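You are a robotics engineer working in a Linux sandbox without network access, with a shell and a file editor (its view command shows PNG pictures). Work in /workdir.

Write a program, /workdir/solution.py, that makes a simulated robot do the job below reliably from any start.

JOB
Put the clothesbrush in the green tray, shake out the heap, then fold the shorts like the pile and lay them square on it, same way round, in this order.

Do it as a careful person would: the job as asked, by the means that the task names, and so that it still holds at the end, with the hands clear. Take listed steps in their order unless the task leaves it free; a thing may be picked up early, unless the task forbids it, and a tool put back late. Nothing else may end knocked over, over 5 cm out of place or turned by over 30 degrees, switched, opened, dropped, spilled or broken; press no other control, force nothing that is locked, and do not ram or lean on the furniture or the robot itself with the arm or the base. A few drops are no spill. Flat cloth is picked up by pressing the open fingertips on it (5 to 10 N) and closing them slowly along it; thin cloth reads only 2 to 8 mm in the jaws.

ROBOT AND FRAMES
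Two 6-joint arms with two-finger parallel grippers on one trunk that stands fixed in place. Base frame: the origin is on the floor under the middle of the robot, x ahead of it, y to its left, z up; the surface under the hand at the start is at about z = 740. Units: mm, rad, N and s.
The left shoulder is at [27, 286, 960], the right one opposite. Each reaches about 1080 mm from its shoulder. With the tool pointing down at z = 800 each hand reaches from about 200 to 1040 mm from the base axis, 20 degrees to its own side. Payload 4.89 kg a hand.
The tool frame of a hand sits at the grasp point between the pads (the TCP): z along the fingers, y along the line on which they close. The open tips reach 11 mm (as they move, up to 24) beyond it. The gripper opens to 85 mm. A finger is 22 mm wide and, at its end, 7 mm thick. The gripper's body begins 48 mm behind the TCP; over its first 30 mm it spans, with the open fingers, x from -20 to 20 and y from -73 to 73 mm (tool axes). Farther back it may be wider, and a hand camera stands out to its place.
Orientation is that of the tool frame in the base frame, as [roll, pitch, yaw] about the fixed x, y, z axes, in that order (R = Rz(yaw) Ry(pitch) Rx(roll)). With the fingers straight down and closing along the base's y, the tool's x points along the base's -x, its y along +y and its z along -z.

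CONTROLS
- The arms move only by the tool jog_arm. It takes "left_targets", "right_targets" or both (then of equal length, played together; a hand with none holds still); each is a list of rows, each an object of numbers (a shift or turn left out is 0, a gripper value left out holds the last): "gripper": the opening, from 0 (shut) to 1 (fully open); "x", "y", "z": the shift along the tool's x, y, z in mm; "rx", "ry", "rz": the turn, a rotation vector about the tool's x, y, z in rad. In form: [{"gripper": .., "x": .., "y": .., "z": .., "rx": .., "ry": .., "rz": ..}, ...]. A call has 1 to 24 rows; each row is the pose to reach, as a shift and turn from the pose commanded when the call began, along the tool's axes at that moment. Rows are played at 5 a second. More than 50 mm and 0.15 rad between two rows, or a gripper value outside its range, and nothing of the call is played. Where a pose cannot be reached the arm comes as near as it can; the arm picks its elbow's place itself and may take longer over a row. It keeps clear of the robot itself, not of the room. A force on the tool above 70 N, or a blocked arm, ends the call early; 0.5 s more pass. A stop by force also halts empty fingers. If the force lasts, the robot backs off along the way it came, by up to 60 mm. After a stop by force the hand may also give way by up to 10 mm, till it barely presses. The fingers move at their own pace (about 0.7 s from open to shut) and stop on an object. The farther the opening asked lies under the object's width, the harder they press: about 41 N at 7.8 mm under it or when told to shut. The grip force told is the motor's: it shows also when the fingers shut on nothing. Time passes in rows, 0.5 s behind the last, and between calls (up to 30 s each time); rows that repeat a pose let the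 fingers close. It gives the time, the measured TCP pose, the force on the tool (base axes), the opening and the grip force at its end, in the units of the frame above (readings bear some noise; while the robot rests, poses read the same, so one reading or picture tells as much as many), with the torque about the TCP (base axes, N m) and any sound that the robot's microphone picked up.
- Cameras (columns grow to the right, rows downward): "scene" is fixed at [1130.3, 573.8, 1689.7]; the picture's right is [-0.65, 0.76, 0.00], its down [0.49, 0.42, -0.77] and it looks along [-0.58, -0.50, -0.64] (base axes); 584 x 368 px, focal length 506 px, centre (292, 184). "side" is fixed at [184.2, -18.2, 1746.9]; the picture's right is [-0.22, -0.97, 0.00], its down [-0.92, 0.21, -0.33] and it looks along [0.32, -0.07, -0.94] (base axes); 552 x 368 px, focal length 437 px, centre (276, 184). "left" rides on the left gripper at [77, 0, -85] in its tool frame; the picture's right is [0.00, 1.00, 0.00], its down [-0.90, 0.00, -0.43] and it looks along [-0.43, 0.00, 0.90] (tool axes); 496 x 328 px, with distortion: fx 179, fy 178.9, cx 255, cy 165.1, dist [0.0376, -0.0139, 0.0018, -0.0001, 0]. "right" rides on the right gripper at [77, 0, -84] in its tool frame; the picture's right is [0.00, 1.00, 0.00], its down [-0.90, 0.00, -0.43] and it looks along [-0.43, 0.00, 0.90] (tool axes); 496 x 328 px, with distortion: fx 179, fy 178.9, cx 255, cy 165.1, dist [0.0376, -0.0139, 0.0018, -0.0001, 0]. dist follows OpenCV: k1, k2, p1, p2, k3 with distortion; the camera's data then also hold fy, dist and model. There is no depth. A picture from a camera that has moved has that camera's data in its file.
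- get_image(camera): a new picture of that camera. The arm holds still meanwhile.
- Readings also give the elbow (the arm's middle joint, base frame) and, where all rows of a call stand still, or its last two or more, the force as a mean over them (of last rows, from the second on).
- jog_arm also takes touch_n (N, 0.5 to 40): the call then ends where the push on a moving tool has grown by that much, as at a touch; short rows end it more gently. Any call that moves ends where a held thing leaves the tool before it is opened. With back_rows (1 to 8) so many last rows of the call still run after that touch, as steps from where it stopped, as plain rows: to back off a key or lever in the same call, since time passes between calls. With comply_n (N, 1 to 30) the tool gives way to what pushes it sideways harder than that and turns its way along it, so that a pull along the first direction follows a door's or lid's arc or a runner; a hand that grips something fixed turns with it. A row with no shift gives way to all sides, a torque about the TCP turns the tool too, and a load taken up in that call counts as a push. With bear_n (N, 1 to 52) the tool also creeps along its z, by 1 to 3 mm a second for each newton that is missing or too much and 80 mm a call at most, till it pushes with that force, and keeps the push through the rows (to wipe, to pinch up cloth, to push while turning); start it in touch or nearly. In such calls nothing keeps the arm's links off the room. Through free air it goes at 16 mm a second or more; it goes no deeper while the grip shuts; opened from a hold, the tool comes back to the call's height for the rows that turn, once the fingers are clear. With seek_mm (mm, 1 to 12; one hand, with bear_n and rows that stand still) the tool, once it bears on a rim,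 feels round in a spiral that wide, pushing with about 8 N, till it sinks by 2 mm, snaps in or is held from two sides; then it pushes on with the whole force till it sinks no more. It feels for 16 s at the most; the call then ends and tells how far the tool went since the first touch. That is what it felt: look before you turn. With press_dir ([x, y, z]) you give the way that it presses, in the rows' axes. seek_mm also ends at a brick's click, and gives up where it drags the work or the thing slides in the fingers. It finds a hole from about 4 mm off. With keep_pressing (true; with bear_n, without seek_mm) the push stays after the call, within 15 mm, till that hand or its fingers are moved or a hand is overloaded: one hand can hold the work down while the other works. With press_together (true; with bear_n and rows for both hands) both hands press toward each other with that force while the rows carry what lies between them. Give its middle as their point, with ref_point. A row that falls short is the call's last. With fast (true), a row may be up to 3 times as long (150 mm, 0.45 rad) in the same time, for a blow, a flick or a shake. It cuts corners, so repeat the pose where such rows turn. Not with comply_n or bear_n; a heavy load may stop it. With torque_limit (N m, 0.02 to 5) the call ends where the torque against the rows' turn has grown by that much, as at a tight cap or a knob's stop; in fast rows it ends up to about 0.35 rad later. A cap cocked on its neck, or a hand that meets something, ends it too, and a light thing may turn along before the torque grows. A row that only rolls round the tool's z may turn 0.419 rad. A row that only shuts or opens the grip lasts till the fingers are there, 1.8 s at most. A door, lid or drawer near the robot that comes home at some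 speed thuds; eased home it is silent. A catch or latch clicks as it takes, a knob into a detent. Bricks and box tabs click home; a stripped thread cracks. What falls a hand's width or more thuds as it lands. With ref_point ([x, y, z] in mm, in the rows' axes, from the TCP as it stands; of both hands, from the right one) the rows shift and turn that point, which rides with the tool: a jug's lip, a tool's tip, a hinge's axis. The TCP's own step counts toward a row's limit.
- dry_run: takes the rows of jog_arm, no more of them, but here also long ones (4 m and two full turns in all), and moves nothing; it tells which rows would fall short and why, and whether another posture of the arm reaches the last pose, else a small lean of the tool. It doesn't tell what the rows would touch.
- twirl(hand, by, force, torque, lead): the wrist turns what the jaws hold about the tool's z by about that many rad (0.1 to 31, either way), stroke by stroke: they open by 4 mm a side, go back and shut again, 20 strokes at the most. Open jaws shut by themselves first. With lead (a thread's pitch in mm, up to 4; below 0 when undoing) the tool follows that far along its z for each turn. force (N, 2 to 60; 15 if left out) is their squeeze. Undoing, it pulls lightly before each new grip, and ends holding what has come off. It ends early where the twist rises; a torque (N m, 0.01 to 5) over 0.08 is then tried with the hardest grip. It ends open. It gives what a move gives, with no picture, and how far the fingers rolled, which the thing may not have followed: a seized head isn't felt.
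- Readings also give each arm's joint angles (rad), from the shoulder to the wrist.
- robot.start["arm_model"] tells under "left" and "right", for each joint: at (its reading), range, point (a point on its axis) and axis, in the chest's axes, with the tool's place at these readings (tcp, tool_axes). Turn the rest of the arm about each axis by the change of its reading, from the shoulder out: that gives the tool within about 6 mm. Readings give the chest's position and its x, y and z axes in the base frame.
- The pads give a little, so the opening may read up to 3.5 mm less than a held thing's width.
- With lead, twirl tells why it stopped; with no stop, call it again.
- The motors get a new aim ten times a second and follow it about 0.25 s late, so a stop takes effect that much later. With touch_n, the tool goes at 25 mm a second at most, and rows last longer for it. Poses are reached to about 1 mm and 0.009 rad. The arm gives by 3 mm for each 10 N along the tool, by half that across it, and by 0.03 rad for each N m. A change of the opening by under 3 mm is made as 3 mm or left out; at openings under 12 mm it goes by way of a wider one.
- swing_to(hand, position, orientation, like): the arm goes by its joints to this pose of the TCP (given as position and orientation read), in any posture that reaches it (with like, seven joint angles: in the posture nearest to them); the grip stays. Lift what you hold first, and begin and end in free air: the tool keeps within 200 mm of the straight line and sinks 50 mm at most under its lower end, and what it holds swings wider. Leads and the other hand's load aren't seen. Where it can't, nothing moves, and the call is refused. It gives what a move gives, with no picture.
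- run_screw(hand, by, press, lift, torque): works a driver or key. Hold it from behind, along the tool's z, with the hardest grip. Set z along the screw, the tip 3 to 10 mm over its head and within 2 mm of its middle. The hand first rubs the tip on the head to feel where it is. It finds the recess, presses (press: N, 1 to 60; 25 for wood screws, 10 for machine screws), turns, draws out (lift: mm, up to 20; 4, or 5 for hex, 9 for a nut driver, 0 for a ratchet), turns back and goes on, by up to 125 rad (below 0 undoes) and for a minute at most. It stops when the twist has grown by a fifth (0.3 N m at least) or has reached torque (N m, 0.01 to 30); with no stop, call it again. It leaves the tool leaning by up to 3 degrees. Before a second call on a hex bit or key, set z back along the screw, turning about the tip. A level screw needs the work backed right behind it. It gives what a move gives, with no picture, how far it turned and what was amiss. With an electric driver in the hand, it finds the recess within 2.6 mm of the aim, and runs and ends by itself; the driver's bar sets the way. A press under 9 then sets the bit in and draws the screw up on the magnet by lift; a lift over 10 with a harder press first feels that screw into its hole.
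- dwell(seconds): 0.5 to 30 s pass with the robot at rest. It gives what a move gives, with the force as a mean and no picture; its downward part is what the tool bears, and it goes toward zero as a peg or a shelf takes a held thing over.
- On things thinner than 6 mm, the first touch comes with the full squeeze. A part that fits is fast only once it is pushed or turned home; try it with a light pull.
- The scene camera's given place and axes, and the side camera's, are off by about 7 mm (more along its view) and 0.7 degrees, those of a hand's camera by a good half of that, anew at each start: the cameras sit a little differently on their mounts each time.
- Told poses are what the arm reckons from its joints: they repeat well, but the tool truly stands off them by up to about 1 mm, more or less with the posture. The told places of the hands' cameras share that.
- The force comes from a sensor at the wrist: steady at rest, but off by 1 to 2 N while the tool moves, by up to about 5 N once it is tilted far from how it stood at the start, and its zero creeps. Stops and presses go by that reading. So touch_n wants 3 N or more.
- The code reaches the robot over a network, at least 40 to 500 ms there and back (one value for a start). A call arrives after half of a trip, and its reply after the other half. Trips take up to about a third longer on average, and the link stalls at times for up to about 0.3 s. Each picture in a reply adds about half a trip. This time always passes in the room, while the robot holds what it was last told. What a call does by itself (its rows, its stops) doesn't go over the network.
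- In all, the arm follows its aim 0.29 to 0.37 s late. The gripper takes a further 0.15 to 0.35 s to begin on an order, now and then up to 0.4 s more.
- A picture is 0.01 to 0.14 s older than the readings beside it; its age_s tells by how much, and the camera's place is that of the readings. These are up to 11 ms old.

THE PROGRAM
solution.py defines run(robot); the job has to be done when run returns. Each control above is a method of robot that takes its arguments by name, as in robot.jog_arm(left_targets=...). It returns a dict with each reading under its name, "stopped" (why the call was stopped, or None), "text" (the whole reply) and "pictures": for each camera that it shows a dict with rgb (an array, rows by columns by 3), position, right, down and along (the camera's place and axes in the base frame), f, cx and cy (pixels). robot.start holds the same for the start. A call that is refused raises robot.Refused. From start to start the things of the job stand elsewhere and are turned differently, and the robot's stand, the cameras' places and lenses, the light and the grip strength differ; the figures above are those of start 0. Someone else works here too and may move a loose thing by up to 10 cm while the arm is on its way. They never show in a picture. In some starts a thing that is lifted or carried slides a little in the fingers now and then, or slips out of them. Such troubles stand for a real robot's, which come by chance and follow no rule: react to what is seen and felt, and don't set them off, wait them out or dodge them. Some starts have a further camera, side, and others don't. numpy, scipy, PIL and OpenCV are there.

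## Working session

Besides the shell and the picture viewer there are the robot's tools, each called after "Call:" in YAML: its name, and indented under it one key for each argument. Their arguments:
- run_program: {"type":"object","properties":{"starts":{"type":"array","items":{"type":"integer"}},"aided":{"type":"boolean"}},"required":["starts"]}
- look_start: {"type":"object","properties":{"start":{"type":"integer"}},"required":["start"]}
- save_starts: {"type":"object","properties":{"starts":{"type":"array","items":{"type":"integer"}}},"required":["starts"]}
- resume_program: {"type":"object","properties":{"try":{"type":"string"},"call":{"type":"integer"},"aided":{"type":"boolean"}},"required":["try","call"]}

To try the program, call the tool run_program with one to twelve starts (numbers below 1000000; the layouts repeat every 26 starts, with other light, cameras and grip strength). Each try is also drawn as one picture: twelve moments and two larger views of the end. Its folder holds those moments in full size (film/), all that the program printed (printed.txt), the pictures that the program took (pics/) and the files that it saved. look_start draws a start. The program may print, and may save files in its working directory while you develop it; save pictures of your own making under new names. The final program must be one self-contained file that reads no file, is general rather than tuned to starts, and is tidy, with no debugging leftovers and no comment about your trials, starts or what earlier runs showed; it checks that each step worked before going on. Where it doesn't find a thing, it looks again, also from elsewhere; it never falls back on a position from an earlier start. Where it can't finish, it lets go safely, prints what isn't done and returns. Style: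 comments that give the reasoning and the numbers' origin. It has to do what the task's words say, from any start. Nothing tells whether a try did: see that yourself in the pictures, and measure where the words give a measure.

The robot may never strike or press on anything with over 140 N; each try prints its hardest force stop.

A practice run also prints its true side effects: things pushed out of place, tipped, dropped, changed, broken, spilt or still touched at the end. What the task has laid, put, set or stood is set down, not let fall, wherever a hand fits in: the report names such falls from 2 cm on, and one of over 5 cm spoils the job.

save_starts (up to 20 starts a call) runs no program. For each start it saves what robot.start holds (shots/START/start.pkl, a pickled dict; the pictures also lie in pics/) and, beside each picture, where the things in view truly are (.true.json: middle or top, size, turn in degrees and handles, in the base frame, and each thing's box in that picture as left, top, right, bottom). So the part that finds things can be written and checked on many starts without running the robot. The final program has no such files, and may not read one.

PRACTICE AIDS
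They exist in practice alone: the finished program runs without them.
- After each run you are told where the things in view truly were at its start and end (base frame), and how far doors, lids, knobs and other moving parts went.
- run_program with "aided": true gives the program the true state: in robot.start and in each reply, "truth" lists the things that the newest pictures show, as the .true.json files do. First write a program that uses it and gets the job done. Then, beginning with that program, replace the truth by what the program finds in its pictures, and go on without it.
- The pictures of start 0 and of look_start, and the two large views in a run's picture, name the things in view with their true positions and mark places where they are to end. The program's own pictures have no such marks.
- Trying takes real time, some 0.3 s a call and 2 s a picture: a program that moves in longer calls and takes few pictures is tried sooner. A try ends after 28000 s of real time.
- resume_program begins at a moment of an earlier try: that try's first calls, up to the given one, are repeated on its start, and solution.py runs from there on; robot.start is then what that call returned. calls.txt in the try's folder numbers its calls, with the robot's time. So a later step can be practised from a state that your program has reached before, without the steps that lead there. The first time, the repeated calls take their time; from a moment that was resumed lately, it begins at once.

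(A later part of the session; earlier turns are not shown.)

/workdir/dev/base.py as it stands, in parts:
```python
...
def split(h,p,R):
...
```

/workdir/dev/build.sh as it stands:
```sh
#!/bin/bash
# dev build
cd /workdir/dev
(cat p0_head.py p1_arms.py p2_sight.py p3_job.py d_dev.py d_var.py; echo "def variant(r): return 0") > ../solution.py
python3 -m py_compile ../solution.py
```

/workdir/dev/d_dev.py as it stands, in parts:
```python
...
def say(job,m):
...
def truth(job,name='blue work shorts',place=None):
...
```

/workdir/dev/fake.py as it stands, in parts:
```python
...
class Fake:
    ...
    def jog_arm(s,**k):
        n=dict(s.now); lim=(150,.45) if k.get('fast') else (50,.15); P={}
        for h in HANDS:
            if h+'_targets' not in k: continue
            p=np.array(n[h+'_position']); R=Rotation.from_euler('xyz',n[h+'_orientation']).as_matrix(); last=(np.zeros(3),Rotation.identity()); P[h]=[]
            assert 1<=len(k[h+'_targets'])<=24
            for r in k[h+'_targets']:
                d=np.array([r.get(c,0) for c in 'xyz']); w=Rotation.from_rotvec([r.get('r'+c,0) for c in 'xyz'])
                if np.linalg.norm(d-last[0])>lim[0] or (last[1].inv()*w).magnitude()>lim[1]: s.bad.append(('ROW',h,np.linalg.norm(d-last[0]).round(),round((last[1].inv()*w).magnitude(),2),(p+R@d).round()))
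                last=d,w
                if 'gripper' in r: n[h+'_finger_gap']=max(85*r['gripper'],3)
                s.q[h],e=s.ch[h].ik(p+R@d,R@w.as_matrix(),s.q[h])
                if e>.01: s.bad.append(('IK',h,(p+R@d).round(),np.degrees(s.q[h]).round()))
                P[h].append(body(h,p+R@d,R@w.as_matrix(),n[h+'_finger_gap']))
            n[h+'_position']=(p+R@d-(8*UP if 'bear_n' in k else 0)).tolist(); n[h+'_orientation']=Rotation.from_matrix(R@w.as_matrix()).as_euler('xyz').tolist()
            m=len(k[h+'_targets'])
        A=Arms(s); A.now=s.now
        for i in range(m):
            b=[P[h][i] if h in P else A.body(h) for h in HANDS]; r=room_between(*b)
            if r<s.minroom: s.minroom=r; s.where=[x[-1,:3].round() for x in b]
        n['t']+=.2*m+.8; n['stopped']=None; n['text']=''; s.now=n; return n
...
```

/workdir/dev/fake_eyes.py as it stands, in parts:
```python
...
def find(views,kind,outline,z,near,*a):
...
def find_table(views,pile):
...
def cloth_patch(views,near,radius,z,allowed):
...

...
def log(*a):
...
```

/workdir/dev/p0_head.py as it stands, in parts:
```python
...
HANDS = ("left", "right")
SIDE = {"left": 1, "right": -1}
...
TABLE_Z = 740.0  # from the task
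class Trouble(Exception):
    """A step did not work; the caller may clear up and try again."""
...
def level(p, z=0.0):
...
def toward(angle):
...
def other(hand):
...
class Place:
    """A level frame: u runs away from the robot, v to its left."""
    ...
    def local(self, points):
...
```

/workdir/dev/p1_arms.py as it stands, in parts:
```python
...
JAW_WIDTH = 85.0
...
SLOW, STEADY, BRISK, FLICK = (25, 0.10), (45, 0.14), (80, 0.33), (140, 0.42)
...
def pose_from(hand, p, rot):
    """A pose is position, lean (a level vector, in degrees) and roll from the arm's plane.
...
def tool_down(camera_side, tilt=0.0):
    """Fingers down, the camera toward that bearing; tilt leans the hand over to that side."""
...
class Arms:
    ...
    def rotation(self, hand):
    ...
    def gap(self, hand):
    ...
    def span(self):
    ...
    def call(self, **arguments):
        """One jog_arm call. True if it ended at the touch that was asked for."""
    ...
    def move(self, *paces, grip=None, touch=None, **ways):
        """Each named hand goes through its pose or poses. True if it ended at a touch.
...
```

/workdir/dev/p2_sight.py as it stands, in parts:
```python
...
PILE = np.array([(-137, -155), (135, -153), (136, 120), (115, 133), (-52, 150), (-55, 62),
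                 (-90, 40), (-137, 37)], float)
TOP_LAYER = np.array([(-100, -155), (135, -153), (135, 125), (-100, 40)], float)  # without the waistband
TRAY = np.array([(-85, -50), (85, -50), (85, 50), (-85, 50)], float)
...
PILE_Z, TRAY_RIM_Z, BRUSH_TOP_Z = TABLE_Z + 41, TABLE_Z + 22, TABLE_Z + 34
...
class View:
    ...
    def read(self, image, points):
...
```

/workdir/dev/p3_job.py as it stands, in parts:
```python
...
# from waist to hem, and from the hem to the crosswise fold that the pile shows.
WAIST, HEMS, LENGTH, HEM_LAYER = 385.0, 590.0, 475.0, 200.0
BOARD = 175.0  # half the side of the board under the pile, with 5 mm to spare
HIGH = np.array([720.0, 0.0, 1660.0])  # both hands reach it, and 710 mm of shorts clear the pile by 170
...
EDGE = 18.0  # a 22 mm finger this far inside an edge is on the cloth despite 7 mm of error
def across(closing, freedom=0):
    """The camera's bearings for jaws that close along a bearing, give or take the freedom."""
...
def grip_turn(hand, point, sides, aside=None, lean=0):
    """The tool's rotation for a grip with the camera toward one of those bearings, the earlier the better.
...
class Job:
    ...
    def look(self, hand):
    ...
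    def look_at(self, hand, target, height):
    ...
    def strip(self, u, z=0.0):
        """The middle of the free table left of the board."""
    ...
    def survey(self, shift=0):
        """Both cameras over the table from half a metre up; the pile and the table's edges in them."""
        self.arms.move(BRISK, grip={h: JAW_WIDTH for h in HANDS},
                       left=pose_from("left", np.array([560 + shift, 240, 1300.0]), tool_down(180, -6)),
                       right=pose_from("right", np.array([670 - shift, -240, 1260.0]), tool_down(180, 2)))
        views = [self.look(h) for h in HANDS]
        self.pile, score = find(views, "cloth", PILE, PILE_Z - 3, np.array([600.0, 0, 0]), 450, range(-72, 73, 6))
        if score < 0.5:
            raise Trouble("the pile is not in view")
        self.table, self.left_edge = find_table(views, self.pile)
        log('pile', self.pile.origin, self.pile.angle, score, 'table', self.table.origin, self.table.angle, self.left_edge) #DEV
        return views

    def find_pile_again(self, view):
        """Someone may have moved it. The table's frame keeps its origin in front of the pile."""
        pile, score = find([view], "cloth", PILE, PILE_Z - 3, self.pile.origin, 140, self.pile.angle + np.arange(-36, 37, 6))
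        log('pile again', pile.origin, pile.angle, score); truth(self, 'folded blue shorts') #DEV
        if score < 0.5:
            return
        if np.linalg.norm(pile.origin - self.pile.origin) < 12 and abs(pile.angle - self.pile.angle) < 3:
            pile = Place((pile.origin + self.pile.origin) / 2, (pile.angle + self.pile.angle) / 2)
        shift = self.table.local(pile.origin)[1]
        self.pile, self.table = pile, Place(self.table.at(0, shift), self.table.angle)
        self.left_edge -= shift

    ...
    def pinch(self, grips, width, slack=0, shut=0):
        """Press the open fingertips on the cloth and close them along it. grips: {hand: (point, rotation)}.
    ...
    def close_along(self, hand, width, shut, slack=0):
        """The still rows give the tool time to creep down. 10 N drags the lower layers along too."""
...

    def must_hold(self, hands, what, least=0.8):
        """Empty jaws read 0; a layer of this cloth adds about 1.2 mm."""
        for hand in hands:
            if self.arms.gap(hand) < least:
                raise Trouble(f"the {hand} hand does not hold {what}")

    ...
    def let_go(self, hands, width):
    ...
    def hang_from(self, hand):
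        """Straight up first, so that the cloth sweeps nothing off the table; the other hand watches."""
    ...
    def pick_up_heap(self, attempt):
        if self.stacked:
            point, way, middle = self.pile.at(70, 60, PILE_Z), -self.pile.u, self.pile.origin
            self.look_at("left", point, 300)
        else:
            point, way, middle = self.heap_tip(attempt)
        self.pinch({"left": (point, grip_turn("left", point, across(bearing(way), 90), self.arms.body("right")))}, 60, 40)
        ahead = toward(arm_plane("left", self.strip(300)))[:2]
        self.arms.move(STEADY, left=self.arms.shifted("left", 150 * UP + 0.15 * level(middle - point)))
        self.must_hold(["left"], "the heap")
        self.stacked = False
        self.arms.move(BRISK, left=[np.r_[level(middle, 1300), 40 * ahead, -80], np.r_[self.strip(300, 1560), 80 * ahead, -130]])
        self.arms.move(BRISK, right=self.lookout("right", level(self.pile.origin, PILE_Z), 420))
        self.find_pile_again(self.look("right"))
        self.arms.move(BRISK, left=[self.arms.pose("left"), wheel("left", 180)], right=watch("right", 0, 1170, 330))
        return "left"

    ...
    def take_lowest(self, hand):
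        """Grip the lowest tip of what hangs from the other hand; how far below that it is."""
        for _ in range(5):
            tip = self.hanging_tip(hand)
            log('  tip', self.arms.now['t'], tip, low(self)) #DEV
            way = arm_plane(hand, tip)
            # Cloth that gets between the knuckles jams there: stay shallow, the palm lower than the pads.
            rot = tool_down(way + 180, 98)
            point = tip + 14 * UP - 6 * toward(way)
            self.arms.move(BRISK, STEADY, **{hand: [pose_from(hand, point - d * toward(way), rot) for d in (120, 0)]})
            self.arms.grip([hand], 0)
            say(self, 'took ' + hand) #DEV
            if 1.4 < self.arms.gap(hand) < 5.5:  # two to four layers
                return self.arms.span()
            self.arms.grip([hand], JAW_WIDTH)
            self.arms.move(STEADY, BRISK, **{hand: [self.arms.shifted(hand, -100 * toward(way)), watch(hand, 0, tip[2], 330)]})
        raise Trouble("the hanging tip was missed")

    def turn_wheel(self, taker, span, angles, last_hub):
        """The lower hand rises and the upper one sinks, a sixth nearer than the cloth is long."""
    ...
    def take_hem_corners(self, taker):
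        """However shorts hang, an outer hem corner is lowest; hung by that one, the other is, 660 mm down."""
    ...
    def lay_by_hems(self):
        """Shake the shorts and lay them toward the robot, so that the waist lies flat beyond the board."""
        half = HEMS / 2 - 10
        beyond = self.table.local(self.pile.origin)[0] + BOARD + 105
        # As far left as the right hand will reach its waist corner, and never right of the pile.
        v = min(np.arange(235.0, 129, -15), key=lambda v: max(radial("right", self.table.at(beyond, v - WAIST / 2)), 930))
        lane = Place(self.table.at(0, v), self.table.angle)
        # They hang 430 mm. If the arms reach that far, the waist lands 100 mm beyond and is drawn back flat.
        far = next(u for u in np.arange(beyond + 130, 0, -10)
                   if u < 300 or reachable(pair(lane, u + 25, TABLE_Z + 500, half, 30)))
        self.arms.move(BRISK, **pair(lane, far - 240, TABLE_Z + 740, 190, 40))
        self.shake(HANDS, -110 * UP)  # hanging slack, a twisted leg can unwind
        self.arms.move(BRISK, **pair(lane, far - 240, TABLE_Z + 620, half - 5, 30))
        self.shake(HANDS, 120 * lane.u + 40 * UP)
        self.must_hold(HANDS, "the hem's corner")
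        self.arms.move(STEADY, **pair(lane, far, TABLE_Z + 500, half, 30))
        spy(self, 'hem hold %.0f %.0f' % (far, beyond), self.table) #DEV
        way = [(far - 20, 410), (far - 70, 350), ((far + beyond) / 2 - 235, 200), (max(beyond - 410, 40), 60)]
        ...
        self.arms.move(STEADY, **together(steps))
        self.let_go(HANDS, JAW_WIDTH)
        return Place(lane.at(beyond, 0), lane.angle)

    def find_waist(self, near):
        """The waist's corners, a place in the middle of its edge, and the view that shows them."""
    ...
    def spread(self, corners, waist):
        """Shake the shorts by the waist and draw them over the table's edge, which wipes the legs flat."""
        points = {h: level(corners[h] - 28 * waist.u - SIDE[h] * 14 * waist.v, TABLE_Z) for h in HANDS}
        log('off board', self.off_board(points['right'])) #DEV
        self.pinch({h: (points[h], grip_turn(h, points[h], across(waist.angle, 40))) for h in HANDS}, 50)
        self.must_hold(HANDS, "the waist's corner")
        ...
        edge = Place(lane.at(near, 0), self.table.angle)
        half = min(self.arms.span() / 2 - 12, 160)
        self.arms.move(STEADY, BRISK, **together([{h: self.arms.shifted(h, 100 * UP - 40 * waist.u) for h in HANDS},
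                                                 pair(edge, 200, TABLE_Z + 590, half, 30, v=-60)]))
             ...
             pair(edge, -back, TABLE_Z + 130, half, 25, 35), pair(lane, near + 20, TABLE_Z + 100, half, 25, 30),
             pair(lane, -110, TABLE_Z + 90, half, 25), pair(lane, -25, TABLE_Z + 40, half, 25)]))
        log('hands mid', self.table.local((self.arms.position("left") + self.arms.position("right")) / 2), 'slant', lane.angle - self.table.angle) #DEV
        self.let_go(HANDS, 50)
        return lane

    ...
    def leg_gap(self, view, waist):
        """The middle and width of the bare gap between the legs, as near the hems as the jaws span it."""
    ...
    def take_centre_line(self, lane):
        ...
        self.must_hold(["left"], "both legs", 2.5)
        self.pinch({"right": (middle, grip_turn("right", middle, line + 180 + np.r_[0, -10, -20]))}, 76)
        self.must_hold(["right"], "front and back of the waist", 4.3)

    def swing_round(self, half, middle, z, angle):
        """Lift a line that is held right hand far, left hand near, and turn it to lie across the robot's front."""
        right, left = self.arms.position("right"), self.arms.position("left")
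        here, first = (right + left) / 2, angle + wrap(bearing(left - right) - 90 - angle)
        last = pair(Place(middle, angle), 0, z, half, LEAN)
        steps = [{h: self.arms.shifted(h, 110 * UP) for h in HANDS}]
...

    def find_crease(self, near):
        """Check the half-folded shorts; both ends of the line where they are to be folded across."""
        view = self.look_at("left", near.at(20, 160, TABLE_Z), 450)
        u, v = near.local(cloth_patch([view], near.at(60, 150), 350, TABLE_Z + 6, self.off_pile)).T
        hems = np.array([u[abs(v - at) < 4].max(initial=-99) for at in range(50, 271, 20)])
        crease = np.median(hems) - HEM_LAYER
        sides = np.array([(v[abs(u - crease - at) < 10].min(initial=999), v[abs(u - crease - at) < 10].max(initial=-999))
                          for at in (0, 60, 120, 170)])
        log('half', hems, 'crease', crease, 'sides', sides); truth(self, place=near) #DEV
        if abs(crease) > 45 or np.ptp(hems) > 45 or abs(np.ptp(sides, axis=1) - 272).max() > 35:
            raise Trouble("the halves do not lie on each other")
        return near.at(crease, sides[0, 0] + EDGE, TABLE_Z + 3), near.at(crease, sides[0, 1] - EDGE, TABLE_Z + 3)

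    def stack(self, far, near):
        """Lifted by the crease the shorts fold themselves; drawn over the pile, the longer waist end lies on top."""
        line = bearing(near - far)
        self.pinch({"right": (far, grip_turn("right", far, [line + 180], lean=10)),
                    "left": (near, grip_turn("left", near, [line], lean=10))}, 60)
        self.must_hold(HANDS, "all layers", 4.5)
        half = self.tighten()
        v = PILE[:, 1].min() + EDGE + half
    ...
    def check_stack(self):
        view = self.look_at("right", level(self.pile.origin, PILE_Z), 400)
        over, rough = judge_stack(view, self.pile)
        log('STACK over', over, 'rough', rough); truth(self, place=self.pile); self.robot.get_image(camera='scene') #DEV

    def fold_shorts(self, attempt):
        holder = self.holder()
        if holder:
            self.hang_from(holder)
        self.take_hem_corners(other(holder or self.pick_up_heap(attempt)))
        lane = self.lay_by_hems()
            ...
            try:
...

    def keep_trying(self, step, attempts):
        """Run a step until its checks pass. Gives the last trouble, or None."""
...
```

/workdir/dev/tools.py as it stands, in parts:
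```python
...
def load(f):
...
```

View /workdir/v/a.png

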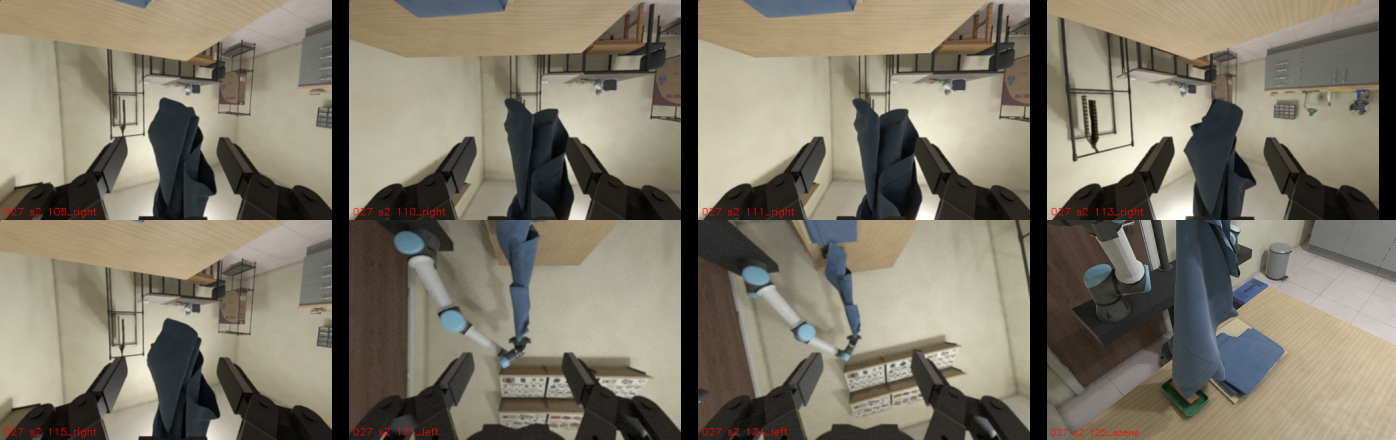

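```bash
cd /workdir/dev; for s in 6 9 13 14 17 24 7; do echo == $s; grep -A1 -E '^half|^STACK' ../runs/026_start$s/log.txt | grep -v '^--' | sed -e 's/\.0\b//g' -e "s/[(),']//g" | cut -c1-170; done; grep -h '^waist \[' ../runs/026_start{13,14,17,9}/log.txt | sed -e 's/\.0\b//g' | cut -c1-100; grep -E 'left|right' ../runs/026_start14/log.txt | head -0; python3 - <<'E'
import json,glob
for f in glob.glob('/workdir/shots/14/pics/*side.true.json')[:1]:
    T=json.load(open(f)); T=T if isinstance(T,list) else T['things']
    for t in T:
        if 'shorts' in t['name']: print(t)
E
```

```text
== 6
half [190 193 193 193 193 196 196 199 199 202 205 205] crease -3.98 sides [[5 260] [17 275] [11 287] [11 290]]
   TRUE [[174 288 753] [204 263 754] [-246 200 805] [-261 169 789] [-273 31 784]] open 0.48 top 816
STACK over [21 19 -4 -16] rough 12.53
   TRUE [[-31 126 783] [-82 110 782] [-143 49 806] [-152 14 797] [-160 -133 761]] open 0.3 top 815
== 9
half [186 187 187 190 190 190 193 193 196 196 200 200] crease -8.43 sides [[-7 266] [8 287] [8 290] [4 292]]
   TRUE [[194 295 746] [199 278 741] [-245 182 806] [-252 181 817] [-276 -1 791]] open 0.48 top 821
STACK over [1 -9 0 -12] rough 9.04
   TRUE [[-64 141 781] [-98 123 778] [-150 50 790] [-131 54 794] [-157 -135 788]] open 0.31 top 808
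== 13
half [165 168 168 172 172 172 172 175 176 176 179 182] crease -27.85 sides [[-3 267] [11 284] [11 290] [10 295]]
   TRUE [[179 291 742] [186 270 759] [-268 182 804] [-270 194 785] [-261 13 784]] open 0.48 top 810
STACK over [-3 -5 -6 -12] rough 9.25
   TRUE [[-86 140 788] [-83 120 783] [-120 45 806] [-141 54 783] [-134 -126 786]] open 0.3 top 811
== 14
half [186 186 186 187 190 190 190 193 194 194 200 200] crease -9.87 sides [[-3 267] [11 284] [7 287] [7 286]]
   TRUE [[201 252 765] [203 282 751] [-259 197 787] [-256 185 802] [-285 8 784]] open 0.49 top 813
STACK over [5 -1 -8 -12] rough 10.95
   TRUE [[-74 118 782] [-99 128 790] [-147 47 789] [-125 42 800] [-157 -141 794]] open 0.31 top 814
== 17
half [169 169 172 172 172 175 175 178 178 178 181 184] crease -24.98 sides [[-1 266] [11 281] [11 287] [14 290]]
   TRUE [[180 287 744] [181 273 761] [-262 184 803] [-268 178 790] [-269 4 785]] open 0.46 top 818
STACK over [1 1 14 -4] rough 8.51
   TRUE [[-94 125 784] [-63 134 784] [-120 43 802] [-139 28 791] [-140 -142 785]] open 0.3 top 818
== 24
half [164 167 167 169 172 172 172 172 175 177 180 183] crease -28.06 sides [[40 316] [50 317] [35 272] [21 273]]
   TRUE [[6 348 625] [188 277 754] [-272 179 810] [-303 193 799] [-275 26 793]] open 0.54 top 814
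== 7
half [176 173 175 184 190 196 202 208 217 225 210 177] crease -6.94 sides [[4 281] [14 272] [14 275] [6 276]]
   TRUE [[172 275 767] [224 240 756] [-229 214 816] [-267 134 799] [-261 37 783]] open 0.47 top 816
waist [386, 421] [398, 48] width 372.94 edge [5, 7, 10, 10, 6]
waist [472, 415] [459, 67] width 348.72 edge [10, 9, 1, 8, 13]
waist [463, 397] [436, 34] width 363.49 edge [-1, 4, 7, 6, 5]
waist [468, 408] [460, 56] width 351.73 edge [16, 18, 20, 20, 16]
waist [352, 481] [440, 116] width 375.89 edge [4, 4, 2, 2, -0]
waist [523, 293] [422, -55] width 362.59 edge [14, 12, 9, 14, 20]
waist [420, 347] [419, 21] width 326.1 edge [6, 9, 12, 3, -0]
waist [537, 234] [407, -68] width 328.75 edge [14, 15, 17, 16, 13]
waist [454, 361] [493, 4] width 358.94 edge [6, 16, 19, 15, 6]
waist [542, 261] [408, -79] width 365.48 edge [8, 12, 14, 13, 8]
{'name': 'blue work shorts', 'centre': [577.0, 159.0, 773.0], 'corners': [[698.0, 123.0, 741.0], [552.0, 279.0, 741.0], [444.0, 175.0, 747.0], [516.0, 41.0, 750.0]], 'top_z': 863.0, 'own_corners': [[586.0, 211.0, 741.0], [469.0, 206.0, 741.0], [455.0, 98.0, 743.0], [604.0, 71.0, 743.0]], 'lies_open': 0.18, 'neck': [499.0, 143.0, 741.0], 'box': [125, 130, 201, 210]}
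{'name': 'folded blue shorts', 'centre': [493.0, -197.0, 773.0], 'size': [317.0, 278.0, 16.0], 'yaw': 87.0, 'tilt': 0, 'foot_top_z': [765.0, 781.0], 'box': [212, 65, 336, 169]}
{'name': 'folded blue shorts', 'centre': [502.0, -200.0, 757.0], 'size': [317.0, 278.0, 16.0], 'yaw': 84.0, 'tilt': 0, 'foot_top_z': [746.0, 767.0], 'box': [237, 68, 337, 171]}
```

```bash
cd /workdir/dev; cat > ed.py <<'E'
import re
class Ed:
    def __init__(s,f): s.f=f; s.s=open(f).read()
    def rep(s,a,b):
        assert s.s.count(a)==1,(s.s.count(a),a); s.s=s.s.replace(a,b)
    def meth(s,name,new):
        m=re.search(r'\n    def %s\(.*?(?=\n\n    def |\n\n    # ----|\n\n\ndef |\n\n\nclass |\Z)'%name,s.s,re.S); assert m,name
        s.s=s.s[:m.start()]+'\n'+new.strip('\n')+s.s[m.end():]
    def func(s,name,new):
        m=re.search(r'\ndef %s\(.*?(?=\n\n\n|\Z)'%name,s.s,re.S); assert m,name
        s.s=s.s[:m.start()]+'\n'+new.strip('\n')+s.s[m.end():]
    def save(s): open(s.f,'w').write(s.s)
E
python3 - <<'E'
from ed import *
e=Ed('p3_job.py')
e.rep('475.0, 200.0','475.0, 205.0')
e.meth('must_hold','''
    def unpinch(self, hand, width, shift=np.zeros(3)):
        """Open the fingers while they press on the cloth, which spreads the pinched pleat again."""
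        axes = self.arms.rotation(hand).T
        rows = [dict(zip("xyz", map(float, axes @ shift * k))) for k in (0, 0, 0, 0, 0.2, 0.4, 0.6, 0.8, 1, 1)]
        for row, k in zip(rows[4:], (0.2, 0.4, 0.6, 0.8, 1, 1)):
            row["gripper"] = k * width / JAW_WIDTH
        with suppress(Slipped):
            self.arms.call(**{hand + "_targets": rows}, bear_n=5, press_dir=[float(c) for c in -axes[:, 2]])
        say(self, 'unpinched ' + hand) #DEV

    def must_hold(self, hands, what, least=0.8):
        """Empty jaws read 0; a layer of this cloth adds about 1.2 mm."""
        for hand in hands:
            if self.arms.gap(hand) < least:
                raise Trouble(f"the {hand} hand does not hold {what}")
''')
e.meth('holder','''
    def caught(self, hand):
        """Whether cloth hangs from the knuckles of an open hand, whose palm must look past the table."""
        view = self.look(hand)
        c = view.picture
        (top, bottom), (left, right) = np.int32(c["f"] * np.array([[0.5, 0.66], [-0.45, 0.45]]) + [[c["cy"]], [c["cx"]]])
        log('  caught?', hand, (view.maps["cloth"][top:bottom, left:right] > 0.5).mean()) #DEV
        return (view.maps["cloth"][top:bottom, left:right] > 0.5).mean() > 0.15

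    def pull_free(self, hand):
        """The other hand takes the shorts; the caught one points at it and draws back along its fingers."""
        self.hang_from(hand)
        self.turn_wheel(other(hand), self.take_lowest(other(hand)), [20, 55, 90], 1450)
        self.arms.move(BRISK, **pair(Place(HIGH, 0), -60, 1520, 250, 65, v=100))
        self.arms.move(STEADY, touch=15, **pair(Place(HIGH, 0), -60, 1520, 420, 65, v=100))

    def holder(self):
        """The hand that the shorts hang from, if any. The other one lets go."""
        holder = max([h for h in HANDS if 0.8 < self.arms.gap(h) < 20], key=self.arms.gap, default=None)
        self.let_go([h for h in HANDS if h != holder], JAW_WIDTH)
        if holder is None:
            self.overlook()
            for hand in HANDS:
                if self.caught(hand):
                    self.pull_free(hand)
                    return other(hand)
        return holder
''')
e.meth('survey','''
    def overlook(self, shift=0):
        """Both cameras over the table, half a metre up."""
        self.arms.move(BRISK, grip={h: JAW_WIDTH for h in HANDS},
                       left=pose_from("left", np.array([560 + shift, 240, 1300.0]), tool_down(180, -6)),
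                       right=pose_from("right", np.array([670 - shift, -240, 1260.0]), tool_down(180, 2)))

    def survey(self, shift):
        """Find the pile and the table's edges."""
        self.overlook(shift)
        views = [self.look(h) for h in HANDS]
        self.pile, score = find(views, "cloth", PILE, PILE_Z - 3, np.array([600.0, 0, 0]), 450, range(-72, 73, 6))
        if score < 0.5:
            raise Trouble("the pile is not in view")
        self.table, self.left_edge = find_table(views, self.pile)
        log('pile', self.pile.origin, self.pile.angle, score, 'table', self.table.origin, self.table.angle, self.left_edge) #DEV
        return views
''')
e.rep('''        holder = self.holder()
        if holder:
            self.hang_from(holder)
''','''        holder = self.holder() if attempt else None
        if holder:
            self.hang_from(holder)
''')
e.rep('''        self.let_go(HANDS, JAW_WIDTH)
        return Place(lane.at(beyond, 0), lane.angle)''','''        self.let_go(HANDS, JAW_WIDTH)
        if any([self.caught(h) for h in HANDS]):
            raise Trouble("the hem is caught on a hand")
        return Place(lane.at(beyond, 0), lane.angle)''')
e.rep('''        points = {h: level(corners[h] - 28 * waist.u - SIDE[h] * 14 * waist.v, TABLE_Z) for h in HANDS}
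''','''        below, inset, camera, width, press = VAR['waist']
        points = {h: level(corners[h] - below * waist.u - SIDE[h] * inset * waist.v, TABLE_Z) for h in HANDS}
''')
e.rep('''grip_turn(h, points[h], across(waist.angle, 40))) for h in HANDS}, 50)''','''grip_turn(h, points[h], waist.angle + SIDE[h] * camera + np.r_[0, -10, 10, -20, 20]))
                    for h in HANDS}, width)''')
e.rep('''        half = min(self.arms.span() / 2 - 12, 160)
''','''        half = self.arms.span() / 2 - 25
        pair = lambda *a, **k: globals()['pair'](*a, **k, camera=camera) #DEV
''')
e.rep('''pair(lane, -110, TABLE_Z + 90, half, 25), pair(lane, -25, TABLE_Z + 40, half, 25)]))''','''pair(lane, -110, TABLE_Z + 90, half, 15), pair(lane, -25, TABLE_Z + 38, half, 5)]))''')
e.rep('''        self.let_go(HANDS, 50)
        return lane''','''        for h in HANDS if press else ():
            self.unpinch(h, width, width / 2 * (lane.u if camera == 90 else SIDE[h] * lane.v))
        self.let_go(HANDS, width)
        return lane''')
e.rep('''        self.pinch({"right": (middle, grip_turn("right", middle, line + 180 + np.r_[0, -10, -20]))}, 76)
        self.must_hold(["right"], "front and back of the waist", 4.3)''','''        self.pinch({"right": (middle, grip_turn("right", middle, line + 180 + np.r_[0, -10, -20]))}, 76)
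        for _ in range(2):
            if self.arms.gap("right") < 4.3:  # the upper panel alone reads 3.2 to 3.7
                self.unpinch("right", JAW_WIDTH)
                self.close_along("right", JAW_WIDTH, 0)
        if self.arms.gap("right") < 4.3:
            self.unpinch("right", JAW_WIDTH)
            raise Trouble("the back of the waist was not gripped")''')
e.meth('find_crease','''
    def find_crease(self, near):
        """Check the half-folded shorts; both ends of the line, square to the legs, where they are to be folded."""
        view = self.look_at("left", near.at(20, 160, TABLE_Z), 450)
        patch = cloth_patch([view], near.at(60, 150), 350, TABLE_Z + 6, self.off_pile)
        u, v = near.local(patch).T
        stations = np.arange(50.0, 251, 20)
        hems = np.array([u[abs(v - at) < 4].max(initial=-99) for at in stations])
        slope, offset = np.polyfit(stations, hems, 1)
        crease = Place(near.at(offset - HEM_LAYER, 0), near.angle - np.clip(np.degrees(slope), 0, 6))
        u, v = crease.local(patch).T
        sides = np.array([(v[abs(u - at) < 10].min(initial=999), v[abs(u - at) < 10].max(initial=-999))
                          for at in (0, 60, 120, 175)])
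        log('half', hems, 'slope', np.degrees(slope), 'crease', offset - HEM_LAYER, 'sides', sides); truth(self, place=crease) #DEV
        if (abs(offset - HEM_LAYER) > 50 or abs(hems - slope * stations - offset).max() > 12 or abs(np.degrees(slope) - 4) > 6
                or abs(np.ptp(sides, axis=1) - 280).max() > 24 or np.ptp(sides[:, 0]) > 38):
            raise Trouble("the halves do not lie on each other")
        self.find_pile_again(self.look_at("right", self.pile.at(0, -80, PILE_Z), 400), PILE_RIGHT)
        return crease.at(0, sides[0, 0] + EDGE, TABLE_Z + 3), crease.at(0, sides[0, 1] - EDGE, TABLE_Z + 3)
''')
e.rep('def find_pile_again(self, view):','def find_pile_again(self, view, outline):')
e.rep('''find([view], "cloth", PILE, PILE_Z - 3, self.pile.origin, 140''','''find([view], "cloth", outline, PILE_Z - 3, self.pile.origin, 120''')
e.rep('self.find_pile_again(self.look("right"))','self.find_pile_again(self.look("right"), PILE)')
e.rep('''        if score < 0.5:
            return
''','''        if score < 0.45:
            return
''')
e.rep('level(self.pile.origin, PILE_Z), 400)\n        over','level(self.pile.origin, PILE_Z), 430)\n        over')
e.save()
e=Ed('p2_sight.py')
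e.rep('TOP_LAYER = ','PILE_RIGHT = np.array([(-137, -155), (135, -153), (135, -45), (-137, -45)], float)\nTOP_LAYER = ')
e.save()
E
cat > d_var.py <<'E'
WV=[(28,14,90,50,0),(28,14,90,50,1),(14,14,180,50,0),(14,14,180,50,1),(20,20,45,50,0),(14,30,180,50,0)]
def variants(k): return {}
def script(job):
    try:
        job.survey(0); k=int(job.pile.origin[0]+job.pile.origin[1])
        def step(attempt):
            holder = job.holder() if attempt else None
            if holder: job.hang_from(holder)
            job.take_hem_corners(other(holder or job.pick_up_heap(attempt)))
            lane = job.lay_by_hems()
            corners, waist, _ = job.find_waist(lane)
            while VAR.setdefault('n',0)<6:
                VAR['waist']=WV[(k+VAR['n'])%6]; VAR['n']+=1; log('VARIANT',VAR['waist'])
                lane = job.spread(corners, waist)
                corners, waist, view = job.find_waist(lane)
                try: job.leg_gap(view, waist)
                except Trouble as t: log('no gap')
        why = job.keep_trying(step, 3)
        say(job, 'END %s' % why)
    except Exception:
        import traceback
        log(traceback.format_exc())
E
./build.sh; cat >> fake_eyes.py <<'E'
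Job.caught=lambda *a:False
E
python3 fake.py 0 7 9 13 14 17 2>&1 | cut -c1-250
```

```text
0 t=232 room=76 [array([ 725.,   -7., 1663.]), array([ 528.,   63., 1355.])] [] 
7 t=70 room=77 [array([ 725.,   -7., 1663.]), array([ 528.,   63., 1251.])] [] 
9 t=70 room=84 [array([ 725.,   -7., 1663.]), array([ 528.,   63., 1179.])] [] 
13 t=68 room=78 [array([ 725.,   -7., 1663.]), array([ 528.,   63., 1257.])] [('IK', 'left', array([553.,  89., 964.]), array([ 20.,  52., 126., 273.,  89.,   0.]))] 
14 t=68 room=110 [array([ 725.,   -7., 1663.]), array([ 528.,   63., 1109.])] [] 
17 t=69 room=131 [array([ 493.,  147., 1091.]), array([ 729.,   -1., 1328.])] [('IK', 'left', array([556., 103., 964.]), array([ 19.,  52., 127., 273.,  89.,   0.]))] 
```

```bash
cd /workdir/dev; sed -i "s/job.survey(0); k=int/VAR['n']=0; job.survey(0); k=int/" d_var.py; sed -i "s/s.bad.append(('IK',h,(p+R@d).round(),np.degrees(s.q\[h\]).round()))/s.bad.append(('IK',h,(p+R@d).round(),np.degrees(s.q[h]).round(),round(e,3),[f.name for f in traceback.extract_stack()[-6:-3]]))/" fake.py; ./build.sh;  python3 fake.py 0 7 9 13 14 17 2>&1 | sed 's/array//g' | cut -c1-450; cat kin.py | head -30
```

```text
0 t=232 room=76 [([ 725.,   -7., 1663.]), ([ 528.,   63., 1355.])] [] 
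7 t=244 room=77 [([ 725.,   -7., 1663.]), ([ 528.,   63., 1251.])] [('IK', 'left', ([1014.,  196.,  778.]), ([   4.,   88.,    2.,   99.,   83., -113.]), np.float64(0.087), ['step', 'spread', 'unpinch']), ('IK', 'left', ([1014.,  196.,  778.]), ([   4.,   88.,    2.,   99.,   83., -113.]), np.float64(0.087), ['step', 'spread', 'unpinch']), ('IK', 'left', ([1014.,  196.,  770.]), ([   4.,   89.,    2.,  100.,   83., -113.]), np.float64(0.079), ['l
9 t=243 room=84 [([ 725.,   -7., 1663.]), ([ 528.,   63., 1179.])] [('IK', 'left', ([994., 211., 778.]), ([   3.,   87.,    2.,   93.,   84., -107.]), np.float64(0.071), ['step', 'spread', 'unpinch']), ('IK', 'left', ([994., 211., 778.]), ([   3.,   87.,    2.,   93.,   84., -107.]), np.float64(0.071), ['step', 'spread', 'unpinch']), ('IK', 'left', ([994., 211., 770.]), ([   3.,   87.,    2.,   94.,   84., -107.]), np.float64(0.059), ['let_go', '
13 t=234 room=78 [([ 725.,   -7., 1663.]), ([ 528.,   63., 1257.])] [('IK', 'left', ([553.,  89., 964.]), ([ 20.,  52., 126., 273.,  89.,   0.]), np.float64(0.041), ['take_hem_corners', 'take_lowest', 'move'])] 
14 t=231 room=110 [([ 725.,   -7., 1663.]), ([ 528.,   63., 1109.])] [] 
17 t=242 room=131 [([ 493.,  147., 1091.]), ([ 729.,   -1., 1328.])] [('IK', 'left', ([556., 103., 964.]), ([ 19.,  52., 127., 273.,  89.,   0.]), np.float64(0.054), ['take_hem_corners', 'take_lowest', 'move']), ('IK', 'left', ([987., 214., 778.]), ([   3.,   86.,    2.,   91.,   84., -105.]), np.float64(0.056), ['step', 'spread', 'unpinch']), ('IK', 'left', ([987., 214., 778.]), ([   3.,   86.,    2.,   91.,   84., -105.]), np.float64(0.056), ['
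import numpy as np
from scipy.spatial.transform import Rotation as Rot
def spin(axis,a):
    x,y,z=axis; K=np.array([[0,-z,y],[z,0,-x],[-y,x,0]])
    return np.eye(3)+np.sin(a)*K+(1-np.cos(a))*K@K
class Chain:
    def __init__(s,start,h):
        m=start['arm_model'][h]; s.idx=[i for i,a in enumerate(m['axis']) if np.linalg.norm(a)>.5]
        C=np.array(start['chest axes']).T; o=np.array(start['chest position'])
        s.at=np.array(m['at'])[s.idx]; s.lim=np.array(m['range'])[s.idx]
        s.pt=np.array(m['point'])[s.idx]@C.T+o; ax=np.array(m['axis'])[s.idx]@C.T
        s.ax=ax/np.linalg.norm(ax,axis=1)[:,None]
        s.tcp=C@np.array(m['tcp'])+o; s.R=Rot.from_matrix(C@np.array(m['tool_axes']).T).as_matrix()
    def fk(s,q):
        R=np.eye(3); t=np.zeros(3); P=[];A=[]
        for k in range(6):
            P.append(R@s.pt[k]+t); A.append(R@s.ax[k])
            S=spin(s.ax[k],q[k]-s.at[k]); t=t+R@(s.pt[k]-S@s.pt[k]); R=R@S
        return R@s.tcp+t,R@s.R,np.array(P),np.array(A)
    def ik(s,p,R,q,it=30):
        q=np.array(q,float)
        for _ in range(it):
            t,M,P,A=s.fk(q); e=np.r_[(p-t)/300,Rot.from_matrix(R@M.T).as_rotvec()]
            if np.abs(e).max()<5e-4: break
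            J=np.vstack([np.cross(A,t-P).T/300,A.T])
            d=J.T@np.linalg.solve(J@J.T+2e-3*np.eye(6),e); d*=min(1,.4/np.abs(d).max())
            q=np.clip(q+d,s.lim[:,0],s.lim[:,1])
        return q,np.abs(e).max()
```

```bash
cd /workdir/dev; python3 - <<'E'
from ed import *
e=Ed('p3_job.py')
e.rep('''            rot = tool_down(way + 180, 98)
''','')
e.rep('''[pose_from(hand, point - d * toward(way), rot) for d in (120, 0)]})''','''[pose_from(hand, point - d * toward(way), tool_down(way + 180, tilt))
                                                    for d, tilt in ((120, 88), (0, 97))]})''')
e.rep("(lane.u if camera == 90 else","(0 * lane.u if camera == 90 else")
e.save()
E
./build.sh;  python3 fake.py 1 3 7 8 9 13 17 24 2>&1 | sed 's/array//g' | cut -c1-300
```

```text
1 t=233 room=129 [([ 725.,   -7., 1663.]), ([ 528.,   63., 1064.])] [] 
3 t=233 room=91 [([ 725.,   -7., 1663.]), ([ 528.,   63., 1336.])] [] 
7 t=244 room=77 [([ 725.,   -7., 1663.]), ([ 528.,   63., 1251.])] [] 
8 t=252 room=57 [([ 217.,  487., 1228.]), ([ 218.,  125., 1232.])] [('IK', 'left', ([ 220.,  485., 1090.]), ([-58., -27., 116.,  53.,  98., 175.]), np.float64(0.014), ['step', 'spread', 'move']), ('IK', 'left', ([ 232.,  485., 1017.]), ([-55., -22., 125.,  65.,  97., 175.]), np.float64(0.055), ['ste
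9 t=243 room=84 [([ 725.,   -7., 1663.]), ([ 528.,   63., 1179.])] [] 
13 t=234 room=78 [([ 725.,   -7., 1663.]), ([ 528.,   63., 1257.])] [] 
17 t=242 room=131 [([ 493.,  147., 1091.]), ([ 729.,   -1., 1328.])] [] 
24 t=231 room=83 [([ 725.,   -7., 1663.]), ([ 528.,   63., 1282.])] [] 
```

Call:
run_program:
  starts: [6,9,13,21]
  aided: true

```text
start 6: the program ran to its end; ended at 525 s after 262 calls; force stops 0; side effects: none; picture: runs/028_start6/film.png
truly, at the start (base frame, mm): clothesbrush middle [814.0, -39.0, 757.0], turned 83.0 degrees; brush tray top [543.0, -305.0, 744.0], turned 78.0 degrees; blue work shorts middle [677.0, 309.0, 773.0], its own corners (two of the hem, then the upper outer ends) [[686.0, 361.0, 741.0], [570.0, 356.0, 741.0], [555.0, 248.0, 743.0], [704.0, 221.0, 743.0]], the middle of its top edge [599.0, 292.0, 741.0], 18% lying open; green tray middle [543.0, -305.0, 751.0], turned 78.0 degrees; folded blue shorts middle [597.0, -6.0, 773.0], turned 97.0 degrees; folded blue shorts middle [603.0, -8.0, 757.0], turned 94.0 degrees; plywood board middle [593.0, -11.0, 744.0], turned 96.0 degrees
truly, at the end (base frame, mm): clothesbrush middle [865.0, -54.0, 757.0], turned 73.0 degrees; brush tray top [543.0, -305.0, 744.0], turned 78.0 degrees; blue work shorts middle [665.0, 166.0, 760.0], its own corners (two of the hem, then the upper outer ends) [[408.0, 21.0, 741.0], [477.0, 431.0, 745.0], [928.0, 294.0, 753.0], [814.0, -17.0, 750.0]], the middle of its top edge [849.0, 126.0, 741.0], 70% lying open

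start 9: the program ran to its end; ended at 452 s after 245 calls; force stops 0; side effects: none; picture: runs/028_start9/film.png
truly, at the start (base frame, mm): clothesbrush middle [863.0, 7.0, 757.0], turned 87.0 degrees; brush tray top [633.0, -327.0, 744.0], turned 115.0 degrees; blue work shorts middle [697.0, 399.0, 740.0], its own corners (two of the hem, then the upper outer ends) [[892.0, 174.0, 742.0], [897.0, 188.0, 748.0], [450.0, 397.0, 752.0], [449.0, 393.0, 745.0]], the middle of its top edge [490.0, 537.0, 666.0], 49% lying open; green tray middle [633.0, -327.0, 751.0], turned 115.0 degrees; folded blue shorts middle [647.0, -42.0, 773.0], turned 91.0 degrees; folded blue shorts middle [655.0, -40.0, 757.0], turned 89.0 degrees; plywood board middle [643.0, -48.0, 744.0], turned 90.0 degrees
truly, at the end (base frame, mm): clothesbrush middle [817.0, 8.0, 757.0], turned 93.0 degrees; brush tray top [633.0, -328.0, 744.0], turned 114.0 degrees; blue work shorts middle [705.0, 108.0, 760.0], its own corners (two of the hem, then the upper outer ends) [[428.0, 7.0, 710.0], [506.0, 298.0, 745.0], [976.0, 167.0, 742.0], [871.0, -78.0, 741.0]], the middle of its top edge [927.0, 37.0, 745.0], 66% lying open

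start 13: the program ran to its end; ended at 518 s after 260 calls; force stops 0; side effects: none; picture: runs/028_start13/film.png
truly, at the start (base frame, mm): clothesbrush middle [813.0, -80.0, 757.0], turned 92.0 degrees; brush tray top [539.0, -405.0, 744.0], turned 99.0 degrees; blue work shorts middle [662.0, 197.0, 773.0], its own corners (two of the hem, then the upper outer ends) [[614.0, 176.0, 742.0], [727.0, 167.0, 741.0], [716.0, 162.0, 769.0], [671.0, 134.0, 742.0]], the middle of its top edge [755.0, 209.0, 788.0], 21% lying open; folded blue shorts middle [587.0, -140.0, 773.0], turned 91.0 degrees; folded blue shorts middle [595.0, -137.0, 757.0], turned 89.0 degrees; plywood board middle [583.0, -145.0, 744.0], turned 90.0 degrees; green tray middle [539.0, -405.0, 751.0], turned 99.0 degrees
truly, at the end (base frame, mm): clothesbrush middle [839.0, -216.0, 759.0], turned 103.0 degrees; brush tray top [539.0, -405.0, 744.0], turned 99.0 degrees; blue work shorts middle [656.0, 105.0, 754.0], its own corners (two of the hem, then the upper outer ends) [[427.0, -123.0, 800.0], [404.0, 333.0, 742.0], [881.0, 288.0, 741.0], [884.0, -72.0, 754.0]], the middle of its top edge [884.0, 113.0, 742.0], 82% lying open

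start 21: the program ran to its end; ended at 463 s after 207 calls; force stops 1, the hardest at 70 N; side effects: none; picture: runs/028_start21/film.png
truly, at the start (base frame, mm): clothesbrush middle [754.0, -10.0, 757.0], turned 93.0 degrees; brush tray top [456.0, -361.0, 744.0], turned 90.0 degrees; blue work shorts middle [609.0, 261.0, 773.0], its own corners (two of the hem, then the upper outer ends) [[600.0, 208.0, 741.0], [717.0, 213.0, 741.0], [731.0, 322.0, 743.0], [582.0, 349.0, 743.0]], the middle of its top edge [687.0, 277.0, 741.0], 18% lying open; folded blue shorts middle [530.0, -98.0, 773.0], turned 90.0 degrees; folded blue shorts middle [538.0, -97.0, 757.0], turned 87.0 degrees; plywood board middle [526.0, -104.0, 744.0], turned 89.0 degrees; green tray middle [456.0, -361.0, 751.0], turned 90.0 degrees
truly, at the end (base frame, mm): clothesbrush middle [778.0, -227.0, 759.0], turned 128.0 degrees; brush tray top [456.0, -361.0, 744.0], turned 90.0 degrees; blue work shorts middle [583.0, 160.0, 753.0], its own corners (two of the hem, then the upper outer ends) [[356.0, -102.0, 753.0], [320.0, 340.0, 740.0], [808.0, 319.0, 741.0], [820.0, -21.0, 750.0]], the middle of its top edge [820.0, 160.0, 742.0], 81% lying open
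```

```bash
cd /workdir/dev; for s in 6 9 13 21; do echo == $s; grep -E '^(VARIANT|pinched|stretched|waist \[|TROUBLE|no gap|span|END|took|  caught|stopped|Trace)' ../runs/028_start$s/log.txt | python3 -c "
import sys,re
o=''
for l in sys.stdin:
    g=re.findall(r'\], ([\d.]+)\)',l)
    if l.startswith('VAR'): o+='\n'+l[8:].strip().replace(' ','')
    elif l.startswith('pinched right'): o+=' g'+'/'.join(g)
    elif l.startswith('pinched'): pass
    elif l.startswith('took'): o+=' T'+g[l[5]=='r']
    elif l.startswith('stretched'): o+=' half'+l.split()[1]
    elif l.startswith('waist'): o+=' w'+l.split('width')[1].replace('.0','').replace(' ','').strip()
    elif l.startswith('  caught'): o+=' c'+l.split()[-1]
    elif l.startswith('stopped'): o+=' [stop]' if 'as much as' in l else ' ['+l[9:80].strip()+']'
    else: o+=' '+re.sub(r' wall=.*','',l.strip())[:70]
print(o)"; done
```

```text
== 6
 T2.4 span 568.78 T3.2 span 675.18 c0.0 c0.0 w368.84edge[-2,-0,2,1,3]
(14,30,180,50,0) g6.4/8.0 [stop] half155 w319.29edge[-8,-8,-7,-5,-5] TROUBLE the waist does not lie open t=126 c0.0 c0.0 T3.5 span 624.95 T2.4 span 629.74 T1.6 span 689.27 c0.0 c0.0 w4066edge[15,18,18,16,15]
(28,14,90,50,0) g4.0/8.0 half184 w421.63edge[5,-11,-13,-6,1] TROUBLE the waist does not lie open t=268 c0.0 c0.0 T2.4 span 619.17 T2.4 span 663.41 c0.0 c0.0 w361.25edge[10,11,11,8,3]
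(28,14,90,50,1) g7.2/9.6 [stop] half171 w360.19edge[7,6,-2,-1,6]
(14,14,180,50,0) g5.1/6.7 [stop] half162 w343.62edge[-6,-13,-9,8,6]
(14,14,180,50,1) g6.1/4.8 [stop] half159 w341.92edge[8,5,7,6,0]
(20,20,45,50,0) g6.4/7.2 [stop] half151 w340.97edge[1,-10,-12,-8,-9] no gap END None t=525
== 9
 T3.6 span 459.12 T2.4 span 536.28 T0.8 T3.2 span 689.92 c0.0 c0.0 w378.19edge[0,14,16,11,7]
(28,14,90,50,1) g10.4/41.6 [stopped in row 4 (right hand): the held thing left the tool; the comman] TROUBLE stopped in row 4 (right hand): the held thing left the tool; t T2.4 span 647.15 T0.0 T2.4 span 706.95 c0.0 c0.0 w377.36edge[2,12,14,12,8]
(14,14,180,50,0) g7.6/8.4 [stopped in row 3 (right hand): the held thing left the tool; the comman] TROUBLE stopped in row 3 (right hand): the held thing left the tool; t T2.8 span 623.27 T0.0 T2.4 span 708.64 c0.0 c0.0 w370.25edge[-2,5,3,4,2]
(14,14,180,50,1) g8.0/4.4 [stop] half170 w351.11edge[-4,-2,-1,-2,0]
(20,20,45,50,0) g8.0/4.4 [stop] half158 w3375edge[-18,-13,-10,-8,-5]
(14,30,180,50,0) g7.6/6.8 [stop] half139 w2931edge[-2,-7,-6,-8,-3] TROUBLE the waist does not lie open t=452 END the waist does not lie open t=452
== 13
 T0.0 T0.0 T2.5 span 545.56 T3.2 span 666.59 c0.0 c0.0 w3773edge[-0,0,-1,-2,-4]
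(14,14,180,50,1) g4.7/4.3 [stop] half177 w177edge[-80,-25,4,-99,-99] TROUBLE the waist does not lie open t=160 c0.0 c0.0 T2.5 span 599.32 T2.5 span 685.79 c0.0 c0.0 w374.94edge[1,2,4,5,2]
(20,20,45,50,0) g4.7/4.7 [stop] half168 w3491edge[1,0,-3,-4,-7] no gap
(14,30,180,50,0) g7.2/7.9 [stop] half145 w3118edge[-4,-9,-10,-12,-10] TROUBLE the waist does not lie open t=320 c0.0 c0.0 T2.5 span 569.36 T2.2 span 679.32 c0.0 c0.0 w362.8edge[7,4,4,4,1]
(28,14,90,50,0) g9.4/5.0 [stop] half173 w370.25edge[13,11,9,10,7]
(28,14,90,50,1) g6.5/7.2 [stop] half176 w368.81edge[14,15,15,10,5]
(14,14,180,50,0) g8.3/4.0 [stop] half173 w356.6edge[2,-1,-4,-7,-8] END None t=518
== 21
 T2.9 span 309.12 T2.9 span 674.65 c0.0 c0.11 w366.87edge[-7,1,5,4,1]
(20,20,45,50,0) g4.8/3.5 [stop] half169 w373.92edge[17,7,5,2,-1]
(14,30,180,50,0) [stopped in row 5 (right hand): the held thing left the tool; the comman] g6.8/2.4 [stop] half157 [stopped in row 24 (right hand): the force on the tool passed its limit] TROUBLE stopped in row 24 (right hand): the force on the tool passed i T2.4 span 588.43 T2.4 span 694.47 c0.0 c0.1 w369.86edge[-2,5,8,8,4]
(28,14,90,50,0) g9.7/34.8 [stopped in row 4 (right hand): the held thing left the tool; the comman] TROUBLE stopped in row 4 (right hand): the held thing left the tool; t T2.4 span 623.51 T2.9 span 682.66 c0.0 c0.1 w371edge[4,6,12,12,9]
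(28,14,90,50,1) g9.2/5.9 [stop] half174 w364.21edge[6,9,10,10,8]
(14,14,180,50,0) g6.8/3.3 [stop] half165 w344.68edge[-2,-1,-3,-4,-3]
(14,14,180,50,1) g5.3/6.8 [stop] half159 w338edge[-2,-5,-4,-4,-4] END None t=462
```

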